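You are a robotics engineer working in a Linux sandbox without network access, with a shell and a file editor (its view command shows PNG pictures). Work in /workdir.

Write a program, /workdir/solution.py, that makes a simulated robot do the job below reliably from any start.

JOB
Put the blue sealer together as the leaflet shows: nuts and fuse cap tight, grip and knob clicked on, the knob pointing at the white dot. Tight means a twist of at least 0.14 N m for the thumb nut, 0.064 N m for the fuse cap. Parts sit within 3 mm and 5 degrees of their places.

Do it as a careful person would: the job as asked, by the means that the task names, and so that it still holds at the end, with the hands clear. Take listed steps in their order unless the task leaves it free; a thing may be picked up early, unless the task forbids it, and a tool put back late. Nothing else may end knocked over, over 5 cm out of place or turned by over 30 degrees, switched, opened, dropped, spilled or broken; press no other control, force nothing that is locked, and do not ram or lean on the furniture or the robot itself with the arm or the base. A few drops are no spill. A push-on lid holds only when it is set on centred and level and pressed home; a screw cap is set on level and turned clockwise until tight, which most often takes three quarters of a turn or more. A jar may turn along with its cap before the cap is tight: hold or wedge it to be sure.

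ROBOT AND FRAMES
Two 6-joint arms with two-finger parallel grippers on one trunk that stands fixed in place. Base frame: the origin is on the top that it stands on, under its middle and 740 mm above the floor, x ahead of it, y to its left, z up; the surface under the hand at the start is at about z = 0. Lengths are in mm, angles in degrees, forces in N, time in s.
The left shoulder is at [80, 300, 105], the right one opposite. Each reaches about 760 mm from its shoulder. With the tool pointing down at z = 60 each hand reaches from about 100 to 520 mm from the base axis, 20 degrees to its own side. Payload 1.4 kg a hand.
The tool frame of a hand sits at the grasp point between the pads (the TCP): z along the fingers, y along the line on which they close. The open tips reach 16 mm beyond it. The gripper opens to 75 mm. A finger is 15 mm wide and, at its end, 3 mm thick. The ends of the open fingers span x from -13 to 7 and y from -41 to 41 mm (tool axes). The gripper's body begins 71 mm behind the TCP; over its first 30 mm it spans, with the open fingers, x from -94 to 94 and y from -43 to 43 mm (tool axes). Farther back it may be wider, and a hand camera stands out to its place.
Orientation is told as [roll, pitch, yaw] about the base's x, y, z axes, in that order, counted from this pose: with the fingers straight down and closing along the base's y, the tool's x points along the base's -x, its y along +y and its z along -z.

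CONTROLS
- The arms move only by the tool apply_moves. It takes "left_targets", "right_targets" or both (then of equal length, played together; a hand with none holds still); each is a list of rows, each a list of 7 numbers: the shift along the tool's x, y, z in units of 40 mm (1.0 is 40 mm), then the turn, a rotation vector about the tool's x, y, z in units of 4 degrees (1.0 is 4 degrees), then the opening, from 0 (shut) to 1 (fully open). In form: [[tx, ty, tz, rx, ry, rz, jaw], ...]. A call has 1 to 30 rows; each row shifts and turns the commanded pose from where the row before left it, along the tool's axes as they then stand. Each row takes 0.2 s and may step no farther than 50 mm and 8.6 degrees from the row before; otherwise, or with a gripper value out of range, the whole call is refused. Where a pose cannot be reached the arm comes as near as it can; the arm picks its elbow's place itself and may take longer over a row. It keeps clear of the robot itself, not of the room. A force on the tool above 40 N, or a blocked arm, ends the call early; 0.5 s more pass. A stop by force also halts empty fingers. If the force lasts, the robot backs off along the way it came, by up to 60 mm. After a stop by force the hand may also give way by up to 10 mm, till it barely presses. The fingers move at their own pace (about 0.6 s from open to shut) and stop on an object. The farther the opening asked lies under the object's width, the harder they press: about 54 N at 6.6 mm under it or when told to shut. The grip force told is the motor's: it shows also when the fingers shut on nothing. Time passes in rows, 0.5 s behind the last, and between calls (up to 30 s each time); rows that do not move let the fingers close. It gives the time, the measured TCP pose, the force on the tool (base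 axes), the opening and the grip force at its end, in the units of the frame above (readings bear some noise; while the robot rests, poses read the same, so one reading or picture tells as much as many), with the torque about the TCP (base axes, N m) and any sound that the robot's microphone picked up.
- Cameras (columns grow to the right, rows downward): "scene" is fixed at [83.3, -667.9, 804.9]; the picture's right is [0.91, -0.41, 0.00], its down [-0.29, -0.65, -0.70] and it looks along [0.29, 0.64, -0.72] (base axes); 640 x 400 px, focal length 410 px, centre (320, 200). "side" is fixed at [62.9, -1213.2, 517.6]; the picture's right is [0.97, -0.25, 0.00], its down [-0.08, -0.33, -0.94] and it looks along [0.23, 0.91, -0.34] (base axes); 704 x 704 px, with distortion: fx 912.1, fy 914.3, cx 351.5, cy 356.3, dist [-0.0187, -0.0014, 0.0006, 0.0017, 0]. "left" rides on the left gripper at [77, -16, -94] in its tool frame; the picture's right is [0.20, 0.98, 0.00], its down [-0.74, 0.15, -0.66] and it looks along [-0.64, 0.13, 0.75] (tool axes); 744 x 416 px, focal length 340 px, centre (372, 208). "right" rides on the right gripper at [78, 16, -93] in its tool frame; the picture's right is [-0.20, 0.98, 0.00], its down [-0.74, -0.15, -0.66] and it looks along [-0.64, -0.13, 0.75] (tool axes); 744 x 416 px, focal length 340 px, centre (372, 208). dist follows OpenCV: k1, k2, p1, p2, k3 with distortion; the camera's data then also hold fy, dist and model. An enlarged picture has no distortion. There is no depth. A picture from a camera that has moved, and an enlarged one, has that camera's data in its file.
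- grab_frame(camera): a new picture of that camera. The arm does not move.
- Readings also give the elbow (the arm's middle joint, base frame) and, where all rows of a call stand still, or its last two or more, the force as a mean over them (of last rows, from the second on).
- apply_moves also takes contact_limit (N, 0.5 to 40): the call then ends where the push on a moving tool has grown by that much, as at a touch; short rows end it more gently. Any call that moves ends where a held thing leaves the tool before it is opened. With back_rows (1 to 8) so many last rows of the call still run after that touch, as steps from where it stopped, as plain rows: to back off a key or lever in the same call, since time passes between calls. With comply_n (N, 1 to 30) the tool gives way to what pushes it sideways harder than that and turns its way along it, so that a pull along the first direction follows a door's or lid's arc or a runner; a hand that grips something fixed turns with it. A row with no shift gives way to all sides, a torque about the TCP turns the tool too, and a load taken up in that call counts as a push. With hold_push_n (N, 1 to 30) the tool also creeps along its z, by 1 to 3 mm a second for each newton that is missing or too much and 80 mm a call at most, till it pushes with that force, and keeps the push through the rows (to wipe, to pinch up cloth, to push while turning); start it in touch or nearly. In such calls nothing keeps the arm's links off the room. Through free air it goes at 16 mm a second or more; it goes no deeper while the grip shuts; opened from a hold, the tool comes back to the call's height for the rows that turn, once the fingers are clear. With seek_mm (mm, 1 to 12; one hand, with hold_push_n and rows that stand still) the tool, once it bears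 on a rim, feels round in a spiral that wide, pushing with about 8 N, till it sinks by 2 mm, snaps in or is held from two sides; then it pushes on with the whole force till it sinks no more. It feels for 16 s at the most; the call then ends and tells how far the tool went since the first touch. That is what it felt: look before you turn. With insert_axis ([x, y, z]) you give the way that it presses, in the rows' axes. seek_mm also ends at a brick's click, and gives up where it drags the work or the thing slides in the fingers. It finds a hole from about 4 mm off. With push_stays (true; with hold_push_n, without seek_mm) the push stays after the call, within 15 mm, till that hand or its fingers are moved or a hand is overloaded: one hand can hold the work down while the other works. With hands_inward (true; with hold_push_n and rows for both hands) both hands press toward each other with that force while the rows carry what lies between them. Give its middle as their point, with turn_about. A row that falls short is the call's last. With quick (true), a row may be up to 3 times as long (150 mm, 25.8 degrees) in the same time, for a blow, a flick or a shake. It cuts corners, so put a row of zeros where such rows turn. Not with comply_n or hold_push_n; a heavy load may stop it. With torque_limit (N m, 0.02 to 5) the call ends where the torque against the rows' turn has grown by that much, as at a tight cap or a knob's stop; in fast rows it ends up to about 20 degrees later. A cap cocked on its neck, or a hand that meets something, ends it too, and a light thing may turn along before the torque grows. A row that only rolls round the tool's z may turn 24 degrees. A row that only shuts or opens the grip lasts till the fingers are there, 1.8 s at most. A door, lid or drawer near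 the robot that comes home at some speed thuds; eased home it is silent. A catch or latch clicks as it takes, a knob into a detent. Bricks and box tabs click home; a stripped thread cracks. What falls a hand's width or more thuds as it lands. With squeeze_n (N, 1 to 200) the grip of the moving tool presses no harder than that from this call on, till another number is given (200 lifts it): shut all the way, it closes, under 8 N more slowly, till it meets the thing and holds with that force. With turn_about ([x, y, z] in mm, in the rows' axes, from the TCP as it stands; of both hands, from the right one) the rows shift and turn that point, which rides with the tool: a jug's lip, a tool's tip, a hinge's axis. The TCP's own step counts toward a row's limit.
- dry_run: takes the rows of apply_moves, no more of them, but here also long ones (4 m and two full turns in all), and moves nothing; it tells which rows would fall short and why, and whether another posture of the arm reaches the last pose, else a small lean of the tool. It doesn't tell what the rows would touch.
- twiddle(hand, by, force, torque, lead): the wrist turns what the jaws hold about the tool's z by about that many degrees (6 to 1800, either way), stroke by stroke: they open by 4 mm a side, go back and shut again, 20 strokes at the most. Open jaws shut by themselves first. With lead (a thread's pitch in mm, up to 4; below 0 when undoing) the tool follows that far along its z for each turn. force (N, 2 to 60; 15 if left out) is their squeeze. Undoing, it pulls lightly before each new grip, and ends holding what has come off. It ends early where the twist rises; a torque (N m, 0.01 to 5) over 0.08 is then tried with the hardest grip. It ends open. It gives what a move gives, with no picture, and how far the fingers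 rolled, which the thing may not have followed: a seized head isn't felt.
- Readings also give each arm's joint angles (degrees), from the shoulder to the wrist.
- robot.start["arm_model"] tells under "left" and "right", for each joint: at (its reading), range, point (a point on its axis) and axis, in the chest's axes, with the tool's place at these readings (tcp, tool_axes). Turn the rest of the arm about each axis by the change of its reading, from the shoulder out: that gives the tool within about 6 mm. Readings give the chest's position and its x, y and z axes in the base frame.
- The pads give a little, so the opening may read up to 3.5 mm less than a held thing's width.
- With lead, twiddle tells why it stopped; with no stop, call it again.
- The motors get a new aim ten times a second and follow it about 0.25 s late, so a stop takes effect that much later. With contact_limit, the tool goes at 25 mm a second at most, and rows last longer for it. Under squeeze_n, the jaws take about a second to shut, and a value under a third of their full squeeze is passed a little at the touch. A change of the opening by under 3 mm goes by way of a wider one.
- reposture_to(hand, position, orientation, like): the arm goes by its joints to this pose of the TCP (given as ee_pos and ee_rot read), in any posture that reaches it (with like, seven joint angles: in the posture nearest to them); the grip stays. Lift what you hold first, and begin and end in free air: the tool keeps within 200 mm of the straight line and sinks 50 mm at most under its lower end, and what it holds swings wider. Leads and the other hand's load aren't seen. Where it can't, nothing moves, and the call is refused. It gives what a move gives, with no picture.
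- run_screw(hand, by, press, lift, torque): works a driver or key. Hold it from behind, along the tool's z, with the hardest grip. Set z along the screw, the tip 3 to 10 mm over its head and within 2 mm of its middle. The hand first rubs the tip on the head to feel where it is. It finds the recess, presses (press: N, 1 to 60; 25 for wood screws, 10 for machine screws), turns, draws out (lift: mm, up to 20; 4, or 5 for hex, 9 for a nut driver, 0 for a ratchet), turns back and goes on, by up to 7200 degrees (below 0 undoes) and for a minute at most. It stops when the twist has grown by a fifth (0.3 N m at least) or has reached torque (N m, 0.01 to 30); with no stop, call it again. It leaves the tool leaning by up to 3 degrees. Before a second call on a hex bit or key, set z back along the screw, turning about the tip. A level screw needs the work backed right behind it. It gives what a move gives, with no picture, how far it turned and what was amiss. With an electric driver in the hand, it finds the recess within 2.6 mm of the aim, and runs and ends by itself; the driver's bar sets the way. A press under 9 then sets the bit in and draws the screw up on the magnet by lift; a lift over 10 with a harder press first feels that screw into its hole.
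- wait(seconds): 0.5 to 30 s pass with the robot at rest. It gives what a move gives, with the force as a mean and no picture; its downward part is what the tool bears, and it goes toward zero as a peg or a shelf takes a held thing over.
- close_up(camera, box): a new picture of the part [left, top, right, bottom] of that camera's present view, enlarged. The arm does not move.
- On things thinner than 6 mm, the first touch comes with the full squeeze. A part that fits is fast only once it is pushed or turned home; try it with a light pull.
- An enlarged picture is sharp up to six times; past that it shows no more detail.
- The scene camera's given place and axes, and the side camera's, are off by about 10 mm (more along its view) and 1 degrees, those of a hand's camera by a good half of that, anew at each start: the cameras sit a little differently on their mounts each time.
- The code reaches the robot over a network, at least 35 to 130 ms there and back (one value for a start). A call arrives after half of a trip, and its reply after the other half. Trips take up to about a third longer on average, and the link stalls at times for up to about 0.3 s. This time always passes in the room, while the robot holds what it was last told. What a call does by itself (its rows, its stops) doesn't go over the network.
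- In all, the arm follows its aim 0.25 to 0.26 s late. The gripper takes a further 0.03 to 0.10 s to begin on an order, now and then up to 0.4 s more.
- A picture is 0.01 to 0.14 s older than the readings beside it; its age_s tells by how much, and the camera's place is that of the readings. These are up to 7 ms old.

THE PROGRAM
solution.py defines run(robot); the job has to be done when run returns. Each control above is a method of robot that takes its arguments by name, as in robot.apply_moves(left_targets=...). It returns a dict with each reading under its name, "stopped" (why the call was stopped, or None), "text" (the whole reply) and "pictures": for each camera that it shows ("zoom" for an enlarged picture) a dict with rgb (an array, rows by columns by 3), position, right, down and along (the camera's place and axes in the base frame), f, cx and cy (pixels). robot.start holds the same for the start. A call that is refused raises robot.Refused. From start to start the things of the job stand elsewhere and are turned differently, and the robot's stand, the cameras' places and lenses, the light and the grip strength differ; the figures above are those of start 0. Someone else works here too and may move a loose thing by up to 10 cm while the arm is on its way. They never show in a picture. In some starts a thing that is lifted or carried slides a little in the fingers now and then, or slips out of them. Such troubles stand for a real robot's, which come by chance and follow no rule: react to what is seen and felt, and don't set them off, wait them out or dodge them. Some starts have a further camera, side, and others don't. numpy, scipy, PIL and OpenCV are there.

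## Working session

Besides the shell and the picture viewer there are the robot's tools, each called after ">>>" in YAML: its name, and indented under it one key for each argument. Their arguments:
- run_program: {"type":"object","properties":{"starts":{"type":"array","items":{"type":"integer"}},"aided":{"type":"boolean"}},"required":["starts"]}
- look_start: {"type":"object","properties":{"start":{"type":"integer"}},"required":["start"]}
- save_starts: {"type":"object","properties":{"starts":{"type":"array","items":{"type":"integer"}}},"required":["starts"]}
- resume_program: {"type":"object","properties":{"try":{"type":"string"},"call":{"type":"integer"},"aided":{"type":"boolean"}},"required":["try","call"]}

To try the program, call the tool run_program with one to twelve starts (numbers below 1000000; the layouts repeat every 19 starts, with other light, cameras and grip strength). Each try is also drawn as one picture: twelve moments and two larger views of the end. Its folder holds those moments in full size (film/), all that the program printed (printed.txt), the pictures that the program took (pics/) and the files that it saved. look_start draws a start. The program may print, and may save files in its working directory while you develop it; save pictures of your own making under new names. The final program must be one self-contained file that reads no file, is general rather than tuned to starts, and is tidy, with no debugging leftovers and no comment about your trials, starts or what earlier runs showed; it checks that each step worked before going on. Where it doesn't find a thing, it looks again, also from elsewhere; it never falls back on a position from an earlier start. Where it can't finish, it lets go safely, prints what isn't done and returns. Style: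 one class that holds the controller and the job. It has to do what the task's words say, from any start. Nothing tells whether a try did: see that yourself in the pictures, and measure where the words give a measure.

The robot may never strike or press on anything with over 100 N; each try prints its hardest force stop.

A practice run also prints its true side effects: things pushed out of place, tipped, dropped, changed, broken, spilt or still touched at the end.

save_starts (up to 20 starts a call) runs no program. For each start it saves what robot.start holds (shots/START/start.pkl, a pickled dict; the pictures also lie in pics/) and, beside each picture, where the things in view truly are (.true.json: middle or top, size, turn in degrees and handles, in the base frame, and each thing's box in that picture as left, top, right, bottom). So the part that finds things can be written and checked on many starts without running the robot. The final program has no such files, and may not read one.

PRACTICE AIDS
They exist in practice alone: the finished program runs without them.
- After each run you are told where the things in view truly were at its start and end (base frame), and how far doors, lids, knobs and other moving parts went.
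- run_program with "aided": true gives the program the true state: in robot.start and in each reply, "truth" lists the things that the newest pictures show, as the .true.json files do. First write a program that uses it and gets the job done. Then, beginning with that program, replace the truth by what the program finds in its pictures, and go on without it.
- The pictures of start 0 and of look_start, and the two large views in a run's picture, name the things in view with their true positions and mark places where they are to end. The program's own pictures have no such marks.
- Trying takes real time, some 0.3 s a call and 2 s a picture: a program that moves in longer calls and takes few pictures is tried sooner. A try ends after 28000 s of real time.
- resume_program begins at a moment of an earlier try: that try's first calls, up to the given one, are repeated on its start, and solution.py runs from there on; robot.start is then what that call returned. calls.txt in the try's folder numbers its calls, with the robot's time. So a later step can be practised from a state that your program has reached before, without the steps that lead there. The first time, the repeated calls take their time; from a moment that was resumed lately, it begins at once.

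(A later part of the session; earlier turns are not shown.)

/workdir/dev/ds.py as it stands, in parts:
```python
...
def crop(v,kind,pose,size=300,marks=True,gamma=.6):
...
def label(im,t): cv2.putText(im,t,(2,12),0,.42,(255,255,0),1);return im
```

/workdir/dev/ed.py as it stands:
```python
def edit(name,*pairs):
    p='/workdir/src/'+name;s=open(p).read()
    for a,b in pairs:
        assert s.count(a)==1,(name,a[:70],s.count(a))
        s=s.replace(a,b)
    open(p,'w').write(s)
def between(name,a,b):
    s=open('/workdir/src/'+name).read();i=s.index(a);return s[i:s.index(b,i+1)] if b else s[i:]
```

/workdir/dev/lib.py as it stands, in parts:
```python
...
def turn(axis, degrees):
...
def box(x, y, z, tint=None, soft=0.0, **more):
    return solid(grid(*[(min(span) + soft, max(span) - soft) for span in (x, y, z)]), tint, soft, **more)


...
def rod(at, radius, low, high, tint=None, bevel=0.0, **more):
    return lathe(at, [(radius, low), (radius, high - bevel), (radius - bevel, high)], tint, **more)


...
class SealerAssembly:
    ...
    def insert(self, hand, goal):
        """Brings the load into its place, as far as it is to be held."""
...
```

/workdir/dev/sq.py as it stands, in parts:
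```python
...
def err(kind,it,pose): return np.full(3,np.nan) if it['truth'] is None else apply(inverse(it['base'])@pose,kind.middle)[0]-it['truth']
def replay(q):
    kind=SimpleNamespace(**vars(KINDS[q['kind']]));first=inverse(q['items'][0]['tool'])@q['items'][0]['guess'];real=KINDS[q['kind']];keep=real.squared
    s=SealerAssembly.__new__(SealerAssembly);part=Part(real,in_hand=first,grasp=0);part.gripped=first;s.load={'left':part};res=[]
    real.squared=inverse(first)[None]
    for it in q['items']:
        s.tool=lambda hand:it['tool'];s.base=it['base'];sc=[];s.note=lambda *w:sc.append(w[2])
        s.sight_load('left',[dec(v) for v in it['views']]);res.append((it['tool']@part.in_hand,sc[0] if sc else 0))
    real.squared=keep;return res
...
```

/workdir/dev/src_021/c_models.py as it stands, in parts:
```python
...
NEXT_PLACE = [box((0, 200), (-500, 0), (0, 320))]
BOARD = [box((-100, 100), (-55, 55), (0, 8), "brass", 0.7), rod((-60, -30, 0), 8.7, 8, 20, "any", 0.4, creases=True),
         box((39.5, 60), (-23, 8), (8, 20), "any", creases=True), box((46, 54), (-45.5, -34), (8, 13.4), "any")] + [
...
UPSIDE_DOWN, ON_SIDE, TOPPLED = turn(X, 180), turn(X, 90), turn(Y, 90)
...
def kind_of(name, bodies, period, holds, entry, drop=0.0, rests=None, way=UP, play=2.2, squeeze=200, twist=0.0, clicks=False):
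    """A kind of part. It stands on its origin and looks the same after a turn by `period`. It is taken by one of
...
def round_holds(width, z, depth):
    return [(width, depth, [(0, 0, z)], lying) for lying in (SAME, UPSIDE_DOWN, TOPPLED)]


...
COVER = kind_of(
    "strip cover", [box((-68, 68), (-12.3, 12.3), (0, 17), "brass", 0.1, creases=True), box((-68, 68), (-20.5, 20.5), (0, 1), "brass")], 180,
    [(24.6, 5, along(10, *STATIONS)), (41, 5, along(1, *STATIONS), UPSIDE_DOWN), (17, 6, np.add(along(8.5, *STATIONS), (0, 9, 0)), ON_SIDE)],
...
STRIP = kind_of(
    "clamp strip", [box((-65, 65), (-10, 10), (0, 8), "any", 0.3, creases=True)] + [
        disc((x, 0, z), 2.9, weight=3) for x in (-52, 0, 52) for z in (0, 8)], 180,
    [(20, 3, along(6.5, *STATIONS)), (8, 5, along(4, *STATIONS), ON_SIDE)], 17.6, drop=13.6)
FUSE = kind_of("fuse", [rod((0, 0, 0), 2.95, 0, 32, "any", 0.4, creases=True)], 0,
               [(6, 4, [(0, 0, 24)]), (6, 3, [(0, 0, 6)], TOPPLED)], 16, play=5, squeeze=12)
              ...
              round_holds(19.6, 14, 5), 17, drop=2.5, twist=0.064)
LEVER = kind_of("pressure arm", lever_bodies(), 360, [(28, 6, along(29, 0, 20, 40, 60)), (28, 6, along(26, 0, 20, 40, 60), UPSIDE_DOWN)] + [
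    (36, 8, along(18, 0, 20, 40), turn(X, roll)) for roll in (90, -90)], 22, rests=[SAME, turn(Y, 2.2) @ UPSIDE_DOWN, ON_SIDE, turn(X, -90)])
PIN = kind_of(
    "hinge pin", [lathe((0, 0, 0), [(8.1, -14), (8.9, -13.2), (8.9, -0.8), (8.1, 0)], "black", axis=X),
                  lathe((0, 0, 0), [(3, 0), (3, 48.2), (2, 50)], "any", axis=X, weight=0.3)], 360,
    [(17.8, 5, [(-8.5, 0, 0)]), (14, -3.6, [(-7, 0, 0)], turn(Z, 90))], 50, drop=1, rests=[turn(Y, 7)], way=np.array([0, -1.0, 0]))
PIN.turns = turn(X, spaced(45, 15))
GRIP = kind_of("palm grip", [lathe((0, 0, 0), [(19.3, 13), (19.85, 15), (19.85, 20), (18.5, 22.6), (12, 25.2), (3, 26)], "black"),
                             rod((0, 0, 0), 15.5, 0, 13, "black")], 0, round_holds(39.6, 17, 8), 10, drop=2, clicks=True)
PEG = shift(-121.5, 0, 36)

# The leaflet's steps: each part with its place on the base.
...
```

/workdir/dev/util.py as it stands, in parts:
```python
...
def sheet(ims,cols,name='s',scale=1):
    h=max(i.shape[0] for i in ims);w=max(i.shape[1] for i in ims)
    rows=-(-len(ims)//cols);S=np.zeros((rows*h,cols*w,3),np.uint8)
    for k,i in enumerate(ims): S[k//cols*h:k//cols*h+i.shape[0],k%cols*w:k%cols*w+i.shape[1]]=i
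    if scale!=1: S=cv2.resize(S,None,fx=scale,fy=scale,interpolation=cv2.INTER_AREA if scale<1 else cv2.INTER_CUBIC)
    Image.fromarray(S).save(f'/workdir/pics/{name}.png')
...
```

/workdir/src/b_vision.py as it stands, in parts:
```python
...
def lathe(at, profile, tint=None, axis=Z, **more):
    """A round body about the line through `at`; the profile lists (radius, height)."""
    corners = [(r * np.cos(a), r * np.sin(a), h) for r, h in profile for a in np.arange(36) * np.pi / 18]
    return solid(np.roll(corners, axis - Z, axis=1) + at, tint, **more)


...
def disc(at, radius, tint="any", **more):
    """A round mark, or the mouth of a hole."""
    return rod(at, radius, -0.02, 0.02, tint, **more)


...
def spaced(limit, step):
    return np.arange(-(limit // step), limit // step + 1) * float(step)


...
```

```bash
cd /workdir/dev; cat u.py n.py r.py sq.py mkseq.py ds.py mkset.py t4.py
```

```text
import glob,pickle,sys,time,json
import numpy as np,cv2
from PIL import Image
from lib import *
from util import last,run as rundir,pics,sheet
np.set_printoptions(precision=2,suppress=True,linewidth=170)
def campose(p):
    u,_,v=np.linalg.svd(np.array([p['right'],p['down'],p['along']]).T)
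    M=shift(*p['position']);M[:3,:3]=u@v;return M
def overlay(view,items,scale=1,gamma=0.7):
    im=(255*(view.rgb/255)**gamma).astype(np.uint8)
    if scale!=1: im=cv2.resize(im,None,fx=scale,fy=scale,interpolation=cv2.INTER_CUBIC)
    for bodies,pose in items:
        o=outline(view,bodies,pose)
        if not len(o.points): continue
        g,s,_=match(trace(o,3),pose,0.8)
        for p,w in zip(o.pixels,s):
            q=((p+.5)*scale-.5).round().astype(int)
            im[q[1]:q[1]+2,q[0]:q[0]+2]=(0,255,0) if w>.5 else (255,0,0)
    return im
def start(i): return pickle.load(open(f'/workdir/shots/{i}/start.pkl','rb'))
from scipy.spatial import cKDTree
def calibrate(make,par,free,groups,reach=(5,3,2.5),slack=(20,20,20,10,10,10),prior=2.0,show=True):
    """groups: list of [views,pose,guess]; make(par,key) with key=view.key (same within group unless split)"""
    par0=dict(par)
    for rc in reach:
        cache={}
        def models(key):
            if key not in cache: cache[key]=[make(par,key)]+[make({**par,k:par[k]+0.1},key) for k in free]
            return cache[key]
        H=np.eye(len(free))/prior**2;b=np.array([par0[k]-par[k] for k in free])/prior**2;sc=[];keep=[]
        for g in groups:
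            rows=[]
            for v in g[0]:
                model,*alts=models(getattr(v,'key',None))
                o=outline(v,model,g[1])
                if not len(o.points): continue
                gap,sure,ch=match(trace(o,int(rc*1.5+1)),g[1],rc/2.5);J=np.zeros((len(gap),len(free)));eye=place_of(inverse(g[1])@v.camera)
                for k,alt in enumerate(alts):
                    for i in np.unique(o.owner):
                        a,m=alt[i],model[i]
                        if a.planes.shape==m.planes.shape and np.allclose(a.planes,m.planes) and a.soft==m.soft: continue
                        sel=o.owner==i;P=edges_of(a,eye,v.focal,0.7)[0]
                        q=P[cKDTree(P).query(o.points[sel])[1]]
                        J[sel,k]=((project(v,apply(g[1],q))-o.pixels[sel])*o.normals[sel]).sum(1)/0.1
                rows.append((gap,sure*o.weights/4,ch,J,sure))
            gap,w,ch,J,su=(np.concatenate(x) for x in zip(*rows));sc.append(su.mean())
            K=np.diag(1/np.square(slack));A=np.linalg.inv(ch.T*w@ch+K);Bm=J.T*w@ch;c=ch.T@(w*gap)-K@step_between(g[2],g[1])
            H+=J.T*w@J-Bm@A@Bm.T;b+=J.T@(w*gap)-Bm@A@c;keep.append((A,Bm,c))
        d=np.linalg.solve(H,b)
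        for g,(A,Bm,c) in zip(groups,keep): g[1]=g[1]@nudge(A@(c-Bm.T@d))
        for k,x in zip(free,d): par[k]+=x
    sd=np.sqrt(np.diag(np.linalg.inv(H)))
    if show: print(' '.join(f'{k}={par[k]:.2f}({s:.2f})' for k,s in zip(free,sd)));print('scores',np.round(sc,2))
    return par
def load(d):
    D=pickle.load(open(d+'/dev.pkl','rb'))
    for v in D['views']: v.rgb=cv2.imdecode(v.rgb,1)
    return D
def runs(*ns): return sorted([d for n in ns for d in rundir(n)],key=lambda d:int(d.split('start')[1]))
def sno(d): return int(d.split('start')[1])
def truth(i):
    sys.path.insert(0,'/workdir');from truth_tab import things
    return things(i%19)
def true_base(i):
    t=[t for t in truth(i) if t['name']=='sealer base'][0];return shift(*t['centre'][:2])@turn(Z,t['yaw'])@shift(-20,24,50)
def survey(i):
    d,off,mount,roots,base=pickle.load(open('/workdir/dev/cal.pkl','rb'))[i];D=load(d)
    class R: start=D['start']
    s=SealerAssembly(R);s.offsets,s.mount,s.roots,s.base=off,mount,roots,base;V=D['views'][4:]
    for v in V:
        L=links(roots[v.hand],v.read+off[v.hand]);v.camera=L[6]@mount[v.hand];v.blockers=[(hand_bodies(75),L[6],1.5),(LINK_BODIES[1],L[1],0)]+v.blockers[2:]
    return s,V
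def mosaic(V,z=0,area=((0,800),(-600,900)),sc=1.5):
    xs,ys=np.arange(*area[0],sc)[::-1],np.arange(*area[1],sc)[::-1];cells=grid(xs,ys,[z]).reshape(len(xs),len(ys),3);A=0;W=1e-30
    for v in V:
        c=cells[::4,::4];d=place_of(v.camera)-c;w=in_sight(v,c.reshape(-1,3)).reshape(c.shape[:2])*(unit(d)[...,2].clip(0))**12
        w=cv2.resize(cv2.erode(w,np.ones((2,2))),(len(ys),len(xs)))[...,None];A=A+w*sample(v.rgb,project(v,cells));W=W+w
    return (A/W).astype(np.uint8)
def revive(d):
    D=load(d)
    class R: start=D['start']
    s=SealerAssembly(R);s.offsets,s.mount,s.roots,s.base,s.limits=D['offsets'],D['mount'],D['roots'],D['base'],D['limits'];s.first_mount=dict(s.mount)
    s.fixtures=[({2:LEAFLET,6:BOARD}.get(len(b),b),p) for b,p in D['fixtures']]
    for p,(n,pose) in zip(s.parts,D['parts']): p.pose=pose
    return s,D
from u import *
np.set_printoptions(precision=1)
def notes(D,a=0,b=1e9,skip=()):
    arr=[]
    for n in D['notes']:
        if not a<=n[0]<=b or n[2] in skip or n[2] in KINDS: continue
        if n[2]=='arrive':
            if n[3]==0: arr.append('|')
            arr.append(f'{n[4]:.1f}');continue
        if arr: print('   arr',' '.join(arr));arr=[]
        if n[2]=='misses': print('    miss',np.round(n[3:5],1),n[5]);continue
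        if n[2]=='table' and n[3] is None: continue
        print(n[0],round(n[1]),*[(round(float(x),2) if isinstance(x,float) else [round(float(y),2) for y in x] if isinstance(x,list) else x) for x in n[2:] if not(isinstance(x,np.ndarray) and x.ndim>1 or isinstance(x,list) and isinstance(x[0],int) or x is None)])
KINDS={k.name:k for k,_ in STEPS}
def pic(D,n,scale=1,which=(1,3)):
    V={v.n:v for v in D['views']};poses=[x for x in n[4:] if isinstance(x,np.ndarray) and x.ndim==2]
    if n[2]=='before': return [overlay(V[n[6]],[(KINDS[n[3]].bodies,poses[0])],scale)]
    return [overlay(V[k],[(BASE,poses[1]),(KINDS[n[3]].bodies,poses[0])],scale) for j,k in enumerate(n[6]) if j in which]
def span(D,name,k=0):
    ends=[0]+[n[0] for n in D['notes'] if n[2]=='done'];names=[n[3] for n in D['notes'] if n[2]=='done']
    i=[j for j,x in enumerate(names) if name in x][k];return ends[i]+1,ends[i+1]
def get(r,i): return load(f'/tmp/fake{i}') if r==0 else load([d for d in runs(r) if sno(d)==i][0])
def show(D,ns,name='s',scale=1,cols=2,which=(1,3)):
    sheet([im for n in D['notes'] if n[2] in('load','inspect','before') and n[0] in ns for im in pic(D,n,1,which)],cols,name,scale)

def calls(D,a,b,off=0):
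    for i,(name,k,r) in enumerate(D['log'],1+off):
        if a<=i<=b and name=='apply_moves':
            h='left' if 'left_targets' in k else 'right'
            print(i,h[0],len(k[h+'_targets']),r['time'],r[h+'_ee_pos'],r[h+'_ee_rot'],r[h+'_wrist_force'],r[h+'_grip_width'],r[h+'_grasp_force'],r.get('heard') or '',(r['stopped'] or '')[:70],[x for x in r if 'reach' in x] or '')
if __name__=='__main__':
    D=get(int(sys.argv[1]),int(sys.argv[2]));A=sys.argv[3:]
    a,b=(0,1e9) if not A else map(int,A[:2]) if A[0].isdigit() else span(D,A[0],int((A+[0])[1]));notes(D,a,b,('base',))
from n import *
np.set_printoptions(precision=1)
def tr(D,n,name,near=None,back=14):
    out=[]
    for k in range(n-1,max(n-back,0),-1):
        out+=[t for t in D['log'][k][2].get('truth') or [] if name==t['name']]
        if out and (near is None or min(length(np.subtract(t['centre'],near)) for t in out)<30): break
    if not out: return None
    t=out[0] if near is None else min(out,key=lambda t:length(np.subtract(t['centre'],near)))
    return t
def ts(t): return '-' if t is None else f"T{np.int32(t['centre']).tolist()} y{t['yaw']:.0f} t{t['tilt']}"
def story(D,a,b):
    cands=[]
    for n in D['notes']:
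        if not a<=n[0]<=b: continue
        k=n[2]
        if k in KINDS: cands.append(n);continue
        if cands: print(cands[0][0],' cand',*[f"{np.int32(c[3]).tolist()}{c[4]:.2f}{'x' if c[5]<=-3 else ''}" for c in cands[:3]]);cands=[]
        if k=='examined': print(n[0],round(n[1]),'exam',np.round(n[4],2).tolist(),n[7],n[8],ts(tr(D,n[0],n[3],n[7])))
        elif k=='before': m=apply(n[7],KINDS[n[3]].middle)[0];print(n[0],' before',round(n[4],2),m,ts(tr(D,n[0],n[3],m)))
        elif k=='gripped': print(n[0],' gripped',n[4],n[5][:3])
        elif k=='plan': print(n[0],' plan',n[4],round(n[5],1),'final' if n[6] else 'aside','PASS' if n[7] else '',round(np.degrees(np.arccos(min(n[8],1)))),'rough' if n[9] else '')
        elif k=='table' and n[3] is not None: print(n[0],' table',round(n[3],1),round(n[4],1))
        elif k=='inspect': print(n[0],' inspect',round(n[4],2),n[5])
        elif k=='passing': print(n[0],' passing',round(n[4],2),n[5])
        elif k in('setback','dropped','done'): print(n[0],round(n[1]),k.upper(),*n[3:])
if __name__=='__main__':
    D=get(int(sys.argv[1]),int(sys.argv[2]))
    for nm in sys.argv[3:]:
        nm,_,k=nm.partition(':');a,b=span(D,nm,int(k or 0));d=[n[0] for n in D['notes'] if a<=n[0]<=b and n[2] in('dropped','setback')];story(D,d[0] if d else a,b)
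from r import *
Q=pickle.load(open('/workdir/dev/seq.pkl','rb'))
def dec(v):
    w=SimpleNamespace(**vars(v));w.rgb=cv2.imdecode(v.rgb,1) if v.rgb.ndim<3 else v.rgb;return w
def err(kind,it,pose): return np.full(3,np.nan) if it['truth'] is None else apply(inverse(it['base'])@pose,kind.middle)[0]-it['truth']
def replay(q):
    kind=SimpleNamespace(**vars(KINDS[q['kind']]));first=inverse(q['items'][0]['tool'])@q['items'][0]['guess'];real=KINDS[q['kind']];keep=real.squared
    s=SealerAssembly.__new__(SealerAssembly);part=Part(real,in_hand=first,grasp=0);part.gripped=first;s.load={'left':part};res=[]
    real.squared=inverse(first)[None]
    for it in q['items']:
        s.tool=lambda hand:it['tool'];s.base=it['base'];sc=[];s.note=lambda *w:sc.append(w[2])
        s.sight_load('left',[dec(v) for v in it['views']]);res.append((it['tool']@part.in_hand,sc[0] if sc else 0))
    real.squared=keep;return res
if __name__=='__main__':
    old='old' in sys.argv;verbose='v' in sys.argv;tot={}
    for q in Q:
        if not q['items'] or not any(a in q['kind'] for a in sys.argv[1].split(',')) : continue
        kind=KINDS[q['kind']];res=[(it['pose'],it['score']) for it in q['items']] if old else replay(q)
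        E=np.array([err(kind,it,p) for it,(p,_) in zip(q['items'],res)]);g=err(kind,q['items'][0],q['items'][0]['guess'])
        H=np.array([apply(inverse(it['tool'])@p,kind.middle)[0] for it,(p,_) in zip(q['items'],res)])
        tot.setdefault(q['kind'],[]).extend(length(E))
        if verbose or np.nanmax(length(E))>2.8: print(q['run'],q['start'],q['kind'][:9],q['items'][0]['n'],'g',g,'med',np.nanmedian(E,0),'max %.1f'%np.nanmax(length(E)),'sd',H.std(0),'n',len(E),'sc %.2f'%np.mean([s for _,s in res]))
    for k,e in tot.items(): print(k,len(e),'med %.2f 90%% %.2f >2.5: %d'%(np.nanmedian(e),np.nanpercentile(e,90),(np.array(e)>2.5).sum()))
# sequences of in-hand sightings with truth
from t4 import *
out=[]
for run in map(int,sys.argv[1:]):
  for d in runs(run):
    D=pickle.load(open(d+'/dev.pkl','rb'));V={v.n:v for v in D['views']};seq=None;skip=False
    for n in D['notes']:
        if n[2]=='passing': skip=True
        if n[2]=='gripped': seq=dict(run=run,start=sno(d),kind=n[3],items=[],width=n[4]);out.append(seq)
        if n[2] in('load','inspect'):
            if skip: skip=False;continue
            kind=KINDS[n[3]];pose,base=n[7],n[8];views=[V[k] for k in n[6]];tool=views[0].blockers[0][1];pinch=tool@PINCH
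            try: B=tb(D,n[0])
            except Exception: continue
            m=apply(inverse(base)@pose,kind.middle)[0];t=tr(D,n[0],n[3],apply(B,m)[0],6)
            it=dict(n=n[0],views=views,tool=tool,base=base,pose=pose,score=n[4],truth=None if t is None else apply(inverse(B),t['centre'])[0],tilt=t and t['tilt'],yaw=t and t['yaw']-yaw_of(B))
            if n[2]=='load':
                it['guess']=inverse(pinch@nudge(n[5])@inverse(pinch))@pose;seq['items'].append(it)
            else: it['place']=pose@inverse(nudge(n[5]));out.append(dict(run=run,start=sno(d),kind=n[3],items=[],inspect=it))
out=[s for s in out if s['items'] or 'inspect' in s]
pickle.dump(out,open('/workdir/dev/seq.pkl','wb'));print(len(out))
from r import *
S=pickle.load(open('/workdir/dev/set.pkl','rb'))
def dec(v):
    w=SimpleNamespace(**vars(v));w.rgb=cv2.imdecode(v.rgb,1) if v.rgb.ndim<3 else v.rgb;return w
def crop(v,kind,pose,size=300,marks=True,gamma=.6):
    v=dec(v);c=project(v,apply(pose,kind.middle))[0];r=0.62*length(kind.high-kind.low)*v.focal/length(place_of(v.camera)-place_of(pose));k=size/2/r
    M=np.float32([[k,0,size/2-k*c[0]],[0,k,size/2-k*c[1]]]);im=cv2.warpAffine((255*(v.rgb/255)**gamma).astype(np.uint8),M,(size,size),flags=cv2.INTER_CUBIC)
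    if marks:
        o=outline(v,kind.bodies,pose,5/k)
        if len(o.points):
            g,s,_=match(trace(o,3),pose,0.8)
            for p,w in zip(o.pixels,s):
                q=(M@np.r_[p,1]).round().astype(int)
                if (q>=0).all(): im[q[1]:q[1]+2,q[0]:q[0]+2]=(0,255,0) if w>.5 else (255,0,0)
    return im
def label(im,t): cv2.putText(im,t,(2,12),0,.42,(255,255,0),1);return im
# collects (kind, view, fitted pose, score, what, truth) of runs into one pickle
from r import *
out=[]
for run in map(int,sys.argv[1:]):
  for d in runs(run):
    D=pickle.load(open(d+'/dev.pkl','rb'));V={v.n:v for v in D['views']};G={n[0]:n for n in D['notes'] if n[2]=='guess'}
    for n in D['notes']:
        if n[2]=='examined': views,pose,score=[V[k] for k in n[5]],n[6],max(n[4])
        elif n[2]=='before': views,pose,score=[V[n[6]]],n[7],n[4]
        elif n[2] in('load','inspect') : views,pose,score=[V[k] for k in n[6][1::2]],n[7],n[4]
        else: continue
        m=apply(pose,KINDS[n[3]].middle)[0];t=tr(D,n[0],n[3],m)
        out.append(dict(run=run,start=sno(d),n=n[0],what=n[2] if n[0] not in G else 'fallen',kind=n[3],views=views,pose=pose,score=score,truth=t,guess=G[n[0]][4] if n[0] in G else None,base=G[n[0]][6] if n[0] in G else None,
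            off=np.inf if t is None else length(m-t['centre'])))
pickle.dump(out,open('/workdir/dev/set.pkl','wb'));print(len(out))
from r import *
def tb(D,n):
    t=tr(D,n,'sealer base',back=400);return shift(*t['centre'][:2])@turn(Z,t['yaw'])@shift(-20,24,50)
def cmp(D,a,b):
    for n in D['notes']:
        if a<=n[0]<=b and n[2] in('load','inspect'):
            kind=KINDS[n[3]];pose,base=n[7],n[8];m=apply(inverse(base)@pose,kind.middle)[0]
            B=tb(D,n[0]);t=tr(D,n[0],n[3],apply(B,m)[0],6)
            rel=inverse(base)@pose
            h=[v.hand for v in D['views'] if v.n==n[6][0]][0];r=D['log'][n[0]-1][2]
            for k in range(n[0]-1,0,-1):
                if 'left_ee_pos' in D['log'][k][2]: r=D['log'][k][2];break
            print(n[0],n[2],round(n[4],2),'est',m,'tilt %.1f'%np.degrees(np.arcsin(rel[2,0]) if kind.long else np.arccos(min(1,rel[2,2]))),'|',None if t is None else (apply(inverse(B),t['centre'])[0],t['tilt'],round(float((t['yaw']-yaw_of(B)+180)%360-180),1)),'F',np.array(r[h+'_wrist_force'])@base[:3,:3])
if __name__=='__main__':
    D=get(int(sys.argv[1]),int(sys.argv[2]));A=sys.argv[3:]
    a,b=map(int,A[:2]) if A[0].isdigit() else span(D,A[0],int((A+[0])[1]));cmp(D,a,b)
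```

```bash
cd /workdir/dev; cat > /tmp/e.py <<'EOF'
import sys;sys.path.insert(0,'/workdir/dev')
from ed import *
edit('c_models.py',
 ('BOARD = [box((-100, 100), (-55, 55), (0, 8), "brass", 0.7)','BOARD = [box((-100, 100), (-55, 55), (0, 8), "tan", 0.7)'),
 ('(0, 17), "brass", 0.1, creases=True), box((-68, 68), (-20.5, 20.5), (0, 1), "brass")]','(0, 17), "tan", 0.1, creases=True), box((-68, 68), (-20.5, 20.5), (0, 1), "tan")]'),
 ('(0, 8), "any", 0.3, creases=True)] + [','(0, 8), "grey", 0.3, creases=True)] + ['),
 (between('c_models.py','FUSE = kind_of','LEVER = kind_of'),
'''FUSE = kind_of("fuse", [rod((0, 0, 0), 2.9, 1, 31, "grey"), *(rod((0, 0, 0), 3, z, z + 5.9, "any", 0.3, creases=True) for z in (0, 26.1))], 0,
               [(6, 4, [(0, 0, 24)]), (6, 3, [(0, 0, 6)], TOPPLED)], 16, play=5, squeeze=12)
KNOB = kind_of(
    "timer knob", [lathe((0, 0, 0), [(12.9, 2), (12.75, 16), (12.4, 16.5)], "grey", weight=0.4), disc((0, 0, 16.5), 12.6),
                   rod((0, 0, 0), 14.15, 0, 1.9, "any", weight=0.4), disc((0, 0, 0), 3),
                   box((-1.15, 1.15), (-12, -0.1), (16.5, 16.9), "red", weight=3)], 360,
    round_holds(26, 10.5, 4.5), 11.5, drop=2, clicks=True)
CAP = kind_of("fuse cap", [lathe((0, 0, 0), [(10, 0), (10, 18), (9.25, 22)], "black"), disc((0, 0, 22), 9, weight=0.5),
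                           disc((0, 0, 0), 4.2, weight=0.5)], 0, round_holds(19.6, 14, 5), 17, drop=2.5, twist=0.064)
'''),
 (between('c_models.py','PIN = kind_of','PEG = shift'),
'''PIN = kind_of(
    "hinge pin", [lathe((0, 0, 0), [(8.4, -15), (8.9, -14.5), (8.9, -0.5), (8.4, 0)], "black", axis=X),
                  lathe((0, 0, 0), [(3, 0), (3, 47), (1.5, 49)], "any", axis=X, weight=0.3)], 360,
    [(17.8, 5, [(-8.5, 0, 0)]), (15, -3.6, [(-7.5, 0, 0)], turn(Z, 90)), (17.8, 5, [(-7.5, 0, 0)], turn(Y, -90))], 49, drop=1,
    rests=[turn(Y, 7), turn(Y, -90)], way=np.array([0, -1.0, 0]))
PIN.turns = turn(X, spaced(45, 15))
GRIP = kind_of("palm grip", [lathe((0, 0, 0), [(19.2, 13.4), (19.6, 15), (19.6, 20.7), (16.9, 23.5), (8, 25.2), (1, 26)], "black"),
                             rod((0, 0, 0), 15.4, 0, 13.4, "black"), disc((0, 0, 0), 4, weight=0.5)], 0, round_holds(39.2, 17, 8), 10, drop=2, clicks=True)
'''))
EOF
python /tmp/e.py; python build.py; export OMP_NUM_THREADS=1; cat fake.py | head -60; cat p1.py
```

```text
"""kinematic stand-in for smoke tests: python fake.py START  (runs /workdir/solution.py)"""
import sys,pickle,runpy,os,numpy as np,cv2
from scipy.spatial import ConvexHull
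sys.path.insert(0,'/workdir/dev')
from lib import *
from p1 import ideal
from u import start
COL={'blue':(30,80,160),'unblue':(90,90,90),'brass':(170,120,30),'red':(170,50,30),'black':(18,18,18),'white':(235,235,230),'any':(190,190,195),None:(30,30,30)}
def faces(b):
    if not hasattr(b,'F'):
        c=b.middle+(b.corners-b.middle)*(b.half/np.maximum(b.half-b.soft,1e-3));H=ConvexHull(c);b.F=(c,H.equations)
    return b.F
DROPS=os.environ.get('DROPS','').split(',')
class Fake:
    class Refused(Exception): pass
    def __init__(s,i):
        s.w=ideal(i);s.start=dict(start(i));s.q={h:read_joints(s.start,h) for h in SIDES};s.aim={h:read_tool(s.start,h) for h in SIDES}
        s.jaw=dict.fromkeys(SIDES,75.);s.held=dict.fromkeys(SIDES);s.t=0;s.rng=np.random.default_rng(i);s.mount=dict(s.w.mount)
    def tool(s,h): return tool_at(ROOTS[h],s.q[h])
    def reply(s,**k):
        r=dict(time=s.t,stopped=None,text='',pictures={})
        for h in SIDES:
            T=s.tool(h);r[h+'_ee_pos']=place_of(T).tolist();r[h+'_ee_rot']=Rotation.from_matrix((T@DOWN)[:3,:3]).as_euler('xyz',degrees=True).tolist()
            r[h+'_grip_width']=s.jaw[h];r[h+'_grasp_force']=0;r[h+'_wrist_force']=[0,0,0];r[h+'_torque']=[0,0,0]
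        return {**r,**k}
    def settle(s,p,tumble=False):
        for k,g in STEPS:
            if k is p.kind and not tumble:
                G=s.w.base@g@k.turns;d=step_between(G,p.pose);j=np.argmin(length(d[:,3:]))
                if length(np.cross(place_of(inverse(s.w.base)@p.pose)-place_of(g),k.way))<4 and length(d[j,:3])<30:
                    p.pose=G[j]
                    if k is FUSE or k.twist: p.pose=s.w.base@shift(z=k.drop)@inverse(s.w.base)@p.pose
                    return
        R=p.kind.rests;r=R[s.rng.integers(len(R))] if tumble else max(R,key=lambda r:r[2,:3]@p.pose[2,:3])
        M=p.pose@inverse(r);p.pose=shift(*p.pose[:2,3])@turn(Z,yaw_of(M))@r
        if tumble: p.pose=shift(*s.rng.normal(size=2)*20)@p.pose;print('FAKE drop',p.kind.name,r[2,:3].round(1),place_of(p.pose).round())
    def apply_moves(s,left_targets=None,right_targets=None,**k):
        for h,rows in (('left',left_targets),('right',right_targets)):
            for r in rows or []:
                st=np.array(r[:6])*[40,40,40,4,4,4]
                if len(rows)>30 or length(st[:3])>50*(1+2*('quick' in k)) or length(st[3:])>8.6*(1+2*('quick' in k)) or not 0<=r[6]<=1: raise s.Refused('row')
                s.aim[h]=s.aim[h]@nudge(st);low=apply(s.aim[h],grid((-4.7,3.8),(-s.jaw[h]/2-1,s.jaw[h]/2+1),[TIP]))[:,2].min()
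                c=joints_for(ROOTS[h],shift(z=max(0,-low))@s.aim[h]);s.t+=.2
                if np.isfinite(c).all(): s.q[h]=np.clip(s.q[h],c-FRICTION,c+FRICTION) if low>0 else c
                T=s.tool(h);j=r[6]*75
                if s.held[h]: s.held[h][0].pose=T@s.held[h][1]
                if s.held[h] and j>s.held[h][2]:
                    if not (s.held[OTHER[h]] and s.held[OTHER[h]][0] is s.held[h][0]): s.settle(s.held[h][0])
                    s.held[h]=None
                if s.held[h] and T[2,3]>70 and s.held[h][0].kind.name in DROPS and s.w.gaps(place_of(T)[None]*[1,1,0],0,s.w.parts,False)[0]>50:
                    DROPS.remove(s.held[h][0].kind.name);s.settle(s.held[h][0],True);s.held[h]=None
                if not s.held[h]:
                    s.jaw[h]=j
                    for p in s.w.parts:
                        L=inverse(p.pose)@T;l=apply(L,[[0,0,14]])[0];G=p.kind.turns[:,None]@p.kind.squared
                        if not ((l>p.kind.low-4).all() and (l<p.kind.high+4).all()) or j>5: continue
                        d=np.linalg.norm((G-L)[...,:3,:]*[20,20,20,1],axis=(2,3));a,b=np.unravel_index(d.argmin(),d.shape);w=p.kind.widths[b]
                        if w<=s.prev(h):
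                            I=between_pads(inverse(T)@p.pose,G[a,b]);s.held[h]=(p,I,w);s.jaw[h]=w-1;p.pose=T@I
                setattr(s,'p'+h,s.jaw[h])
from u import *
def ideal(i):
    D=start(i)
    class R: start=D
    s=SealerAssembly(R);s.base=true_base(i);T=truth(i);by=s.base[1,3]
    s.limits=np.array([(-200,-600,0),(700,by+385,800.)])
    s.fixtures=[(LEAFLET,shift(510,by-10)@LEANING)]
    s.joints=lambda h:PARKED
    for p in s.parts:
        ts=[t for t in T if t['name']==p.kind.name]
        if not ts: continue
        t=ts[0];T.remove(t);k=p.kind;p.pose=shift(*t['centre'][:2])@turn(Z,t['yaw']+(90 if k is PIN else 0))@(shift(-18) if k is PIN else SAME)@k.rests[0]
        if k is PIN: p.pose=shift(z=t['centre'][2]-7)@p.pose
        if k is ELEMENT: s.fixtures.append((BOARD,levelled(p.pose,0)@shift(0,-35)@turn(Z,0)));p.pose=shift(z=14)@p.pose
    room=pickle.load(open("room.pkl","rb"))
    if i in room: l,w,b=room[i];s.fixtures=[(LEAFLET,l),(BOARD,b)];s.limits[1,1]=w
    b=s.board
    next(p for p in s.parts if p.kind is FUSE).pose=b@shift(-60,-30,8)
    return s
if __name__=='__main__':
  for i in map(int,sys.argv[1:]):
    s=ideal(i);out=[];t0=time.time()
    for kind,goal in STEPS:
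        txt=kind.name.split()[-1]+':'
        for n in range(3):
            p=s.plan([p for p in s.parts if p.kind is kind],goal)
            if p is None: txt+='FAIL';break
            tool=p.start@kind.grasps[p.grasp]
            txt+=f"{p.hand[0]}{np.degrees(np.arccos(-tool[2,2].clip(-1,1))):.0f}/{p.cost:.0f}{'H' if p.passing else ''}{'r' if kind.rough[p.grasp] else ''} "
            if p.final: break
            p.part.pose=p.end
        s.parts.remove(p.part if p else [q for q in s.parts if q.kind is kind][0]);s.sealer=s.sealer+placed(kind.bodies,goal);out.append(txt.strip())
    print(i,round(time.time()-t0),' '.join(out))
```

```bash
cd /workdir/dev; export OMP_NUM_THREADS=1; time python sq.py fuse,pin,grip,knob
```

```text
21 0 palm grip 800 g [ 1.5 -2.1 -0.4] med [ 1.2 -1.5  1.5] max 3.4 sd [0.4 0.1 0.4] n 4 sc 0.48
21 2 fuse 122 g [ 3.5  3.4 -2.7] med [ 0.4 -1.2 -0.2] max 3.5 sd [1.3 0.3 1.4] n 5 sc 0.80
21 2 fuse cap 225 g [ 0.6 -1.4 -0.3] med [-3.3  2.5 -3.3] max 6.8 sd [1.6 0.4 2.5] n 19 sc 0.56
21 2 hinge pin 511 g [ 0.7 -1.5 -6.3] med [ 0.3  0.9 -0.9] max 4.7 sd [0.8 0.3 0.9] n 9 sc 0.70
21 3 hinge pin 355 g [-0.4 -5.8 -1.4] med [ -0.7   4.8 -22.4] max 25.0 sd [0.7 0.6 1.9] n 25 sc 0.40
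21 5 timer kno 139 g [ 2.1 -2.2  0.3] med [-1.4 -0.3  1. ] max 3.0 sd [0.8 0.1 1.1] n 4 sc 0.68
21 10 palm grip 570 g [ 6.1 -6.  -0.2] med [ 4.9 -5.6 -0.5] max 8.5 sd [0. 0. 0.] n 6 sc 0.34
21 16 fuse 80 g [ 0.   0.7 -0.4] med [-0.1  1.5  5. ] max 9.0 sd [2.6 0.4 3.3] n 11 sc 0.61
fuse 31 med 1.46 90% 6.69 >2.5: 11
timer knob 23 med 0.87 90% 1.49 >2.5: 2
fuse cap 74 med 1.61 90% 5.72 >2.5: 16
hinge pin 99 med 1.25 90% 23.21 >2.5: 26
palm grip 22 med 1.96 90% 7.67 >2.5: 8
real	0m45.561s
user	0m40.046s
sys	0m2.953s
```

```bash
cd /workdir/dev; export OMP_NUM_THREADS=1; cat > sv.py <<'EOF'
from sq import *
from ds import crop,label
def view(run,st,kind,n,picks,size=330):
    q=[q for q in Q if q['items'] and (q['run'],q['start'])==(run,st) and q['items'][0]['n']==n][0];k=KINDS[q['kind']];res=replay(q);ims=[]
    for j in picks:
        it=q['items'][j];p,sc=res[j]
        for v in it['views'][1::2]: ims.append(label(crop(v,k,p,size),f"{st} {it['n']} {sc:.2f} {err(k,it,p)}"))
    return ims
if __name__=='__main__':
    ims=[]
    for a in sys.argv[1:]:
        st,n,*p=map(int,a.split(','));ims+=view(21,st,None,n,p)
    sheet(ims,4,'s',1)
EOF
python sv.py 2,225,0,9 16,80,1,7 3,355,0,9 10,570,0 0,800,1
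```

```text
(no output)
```

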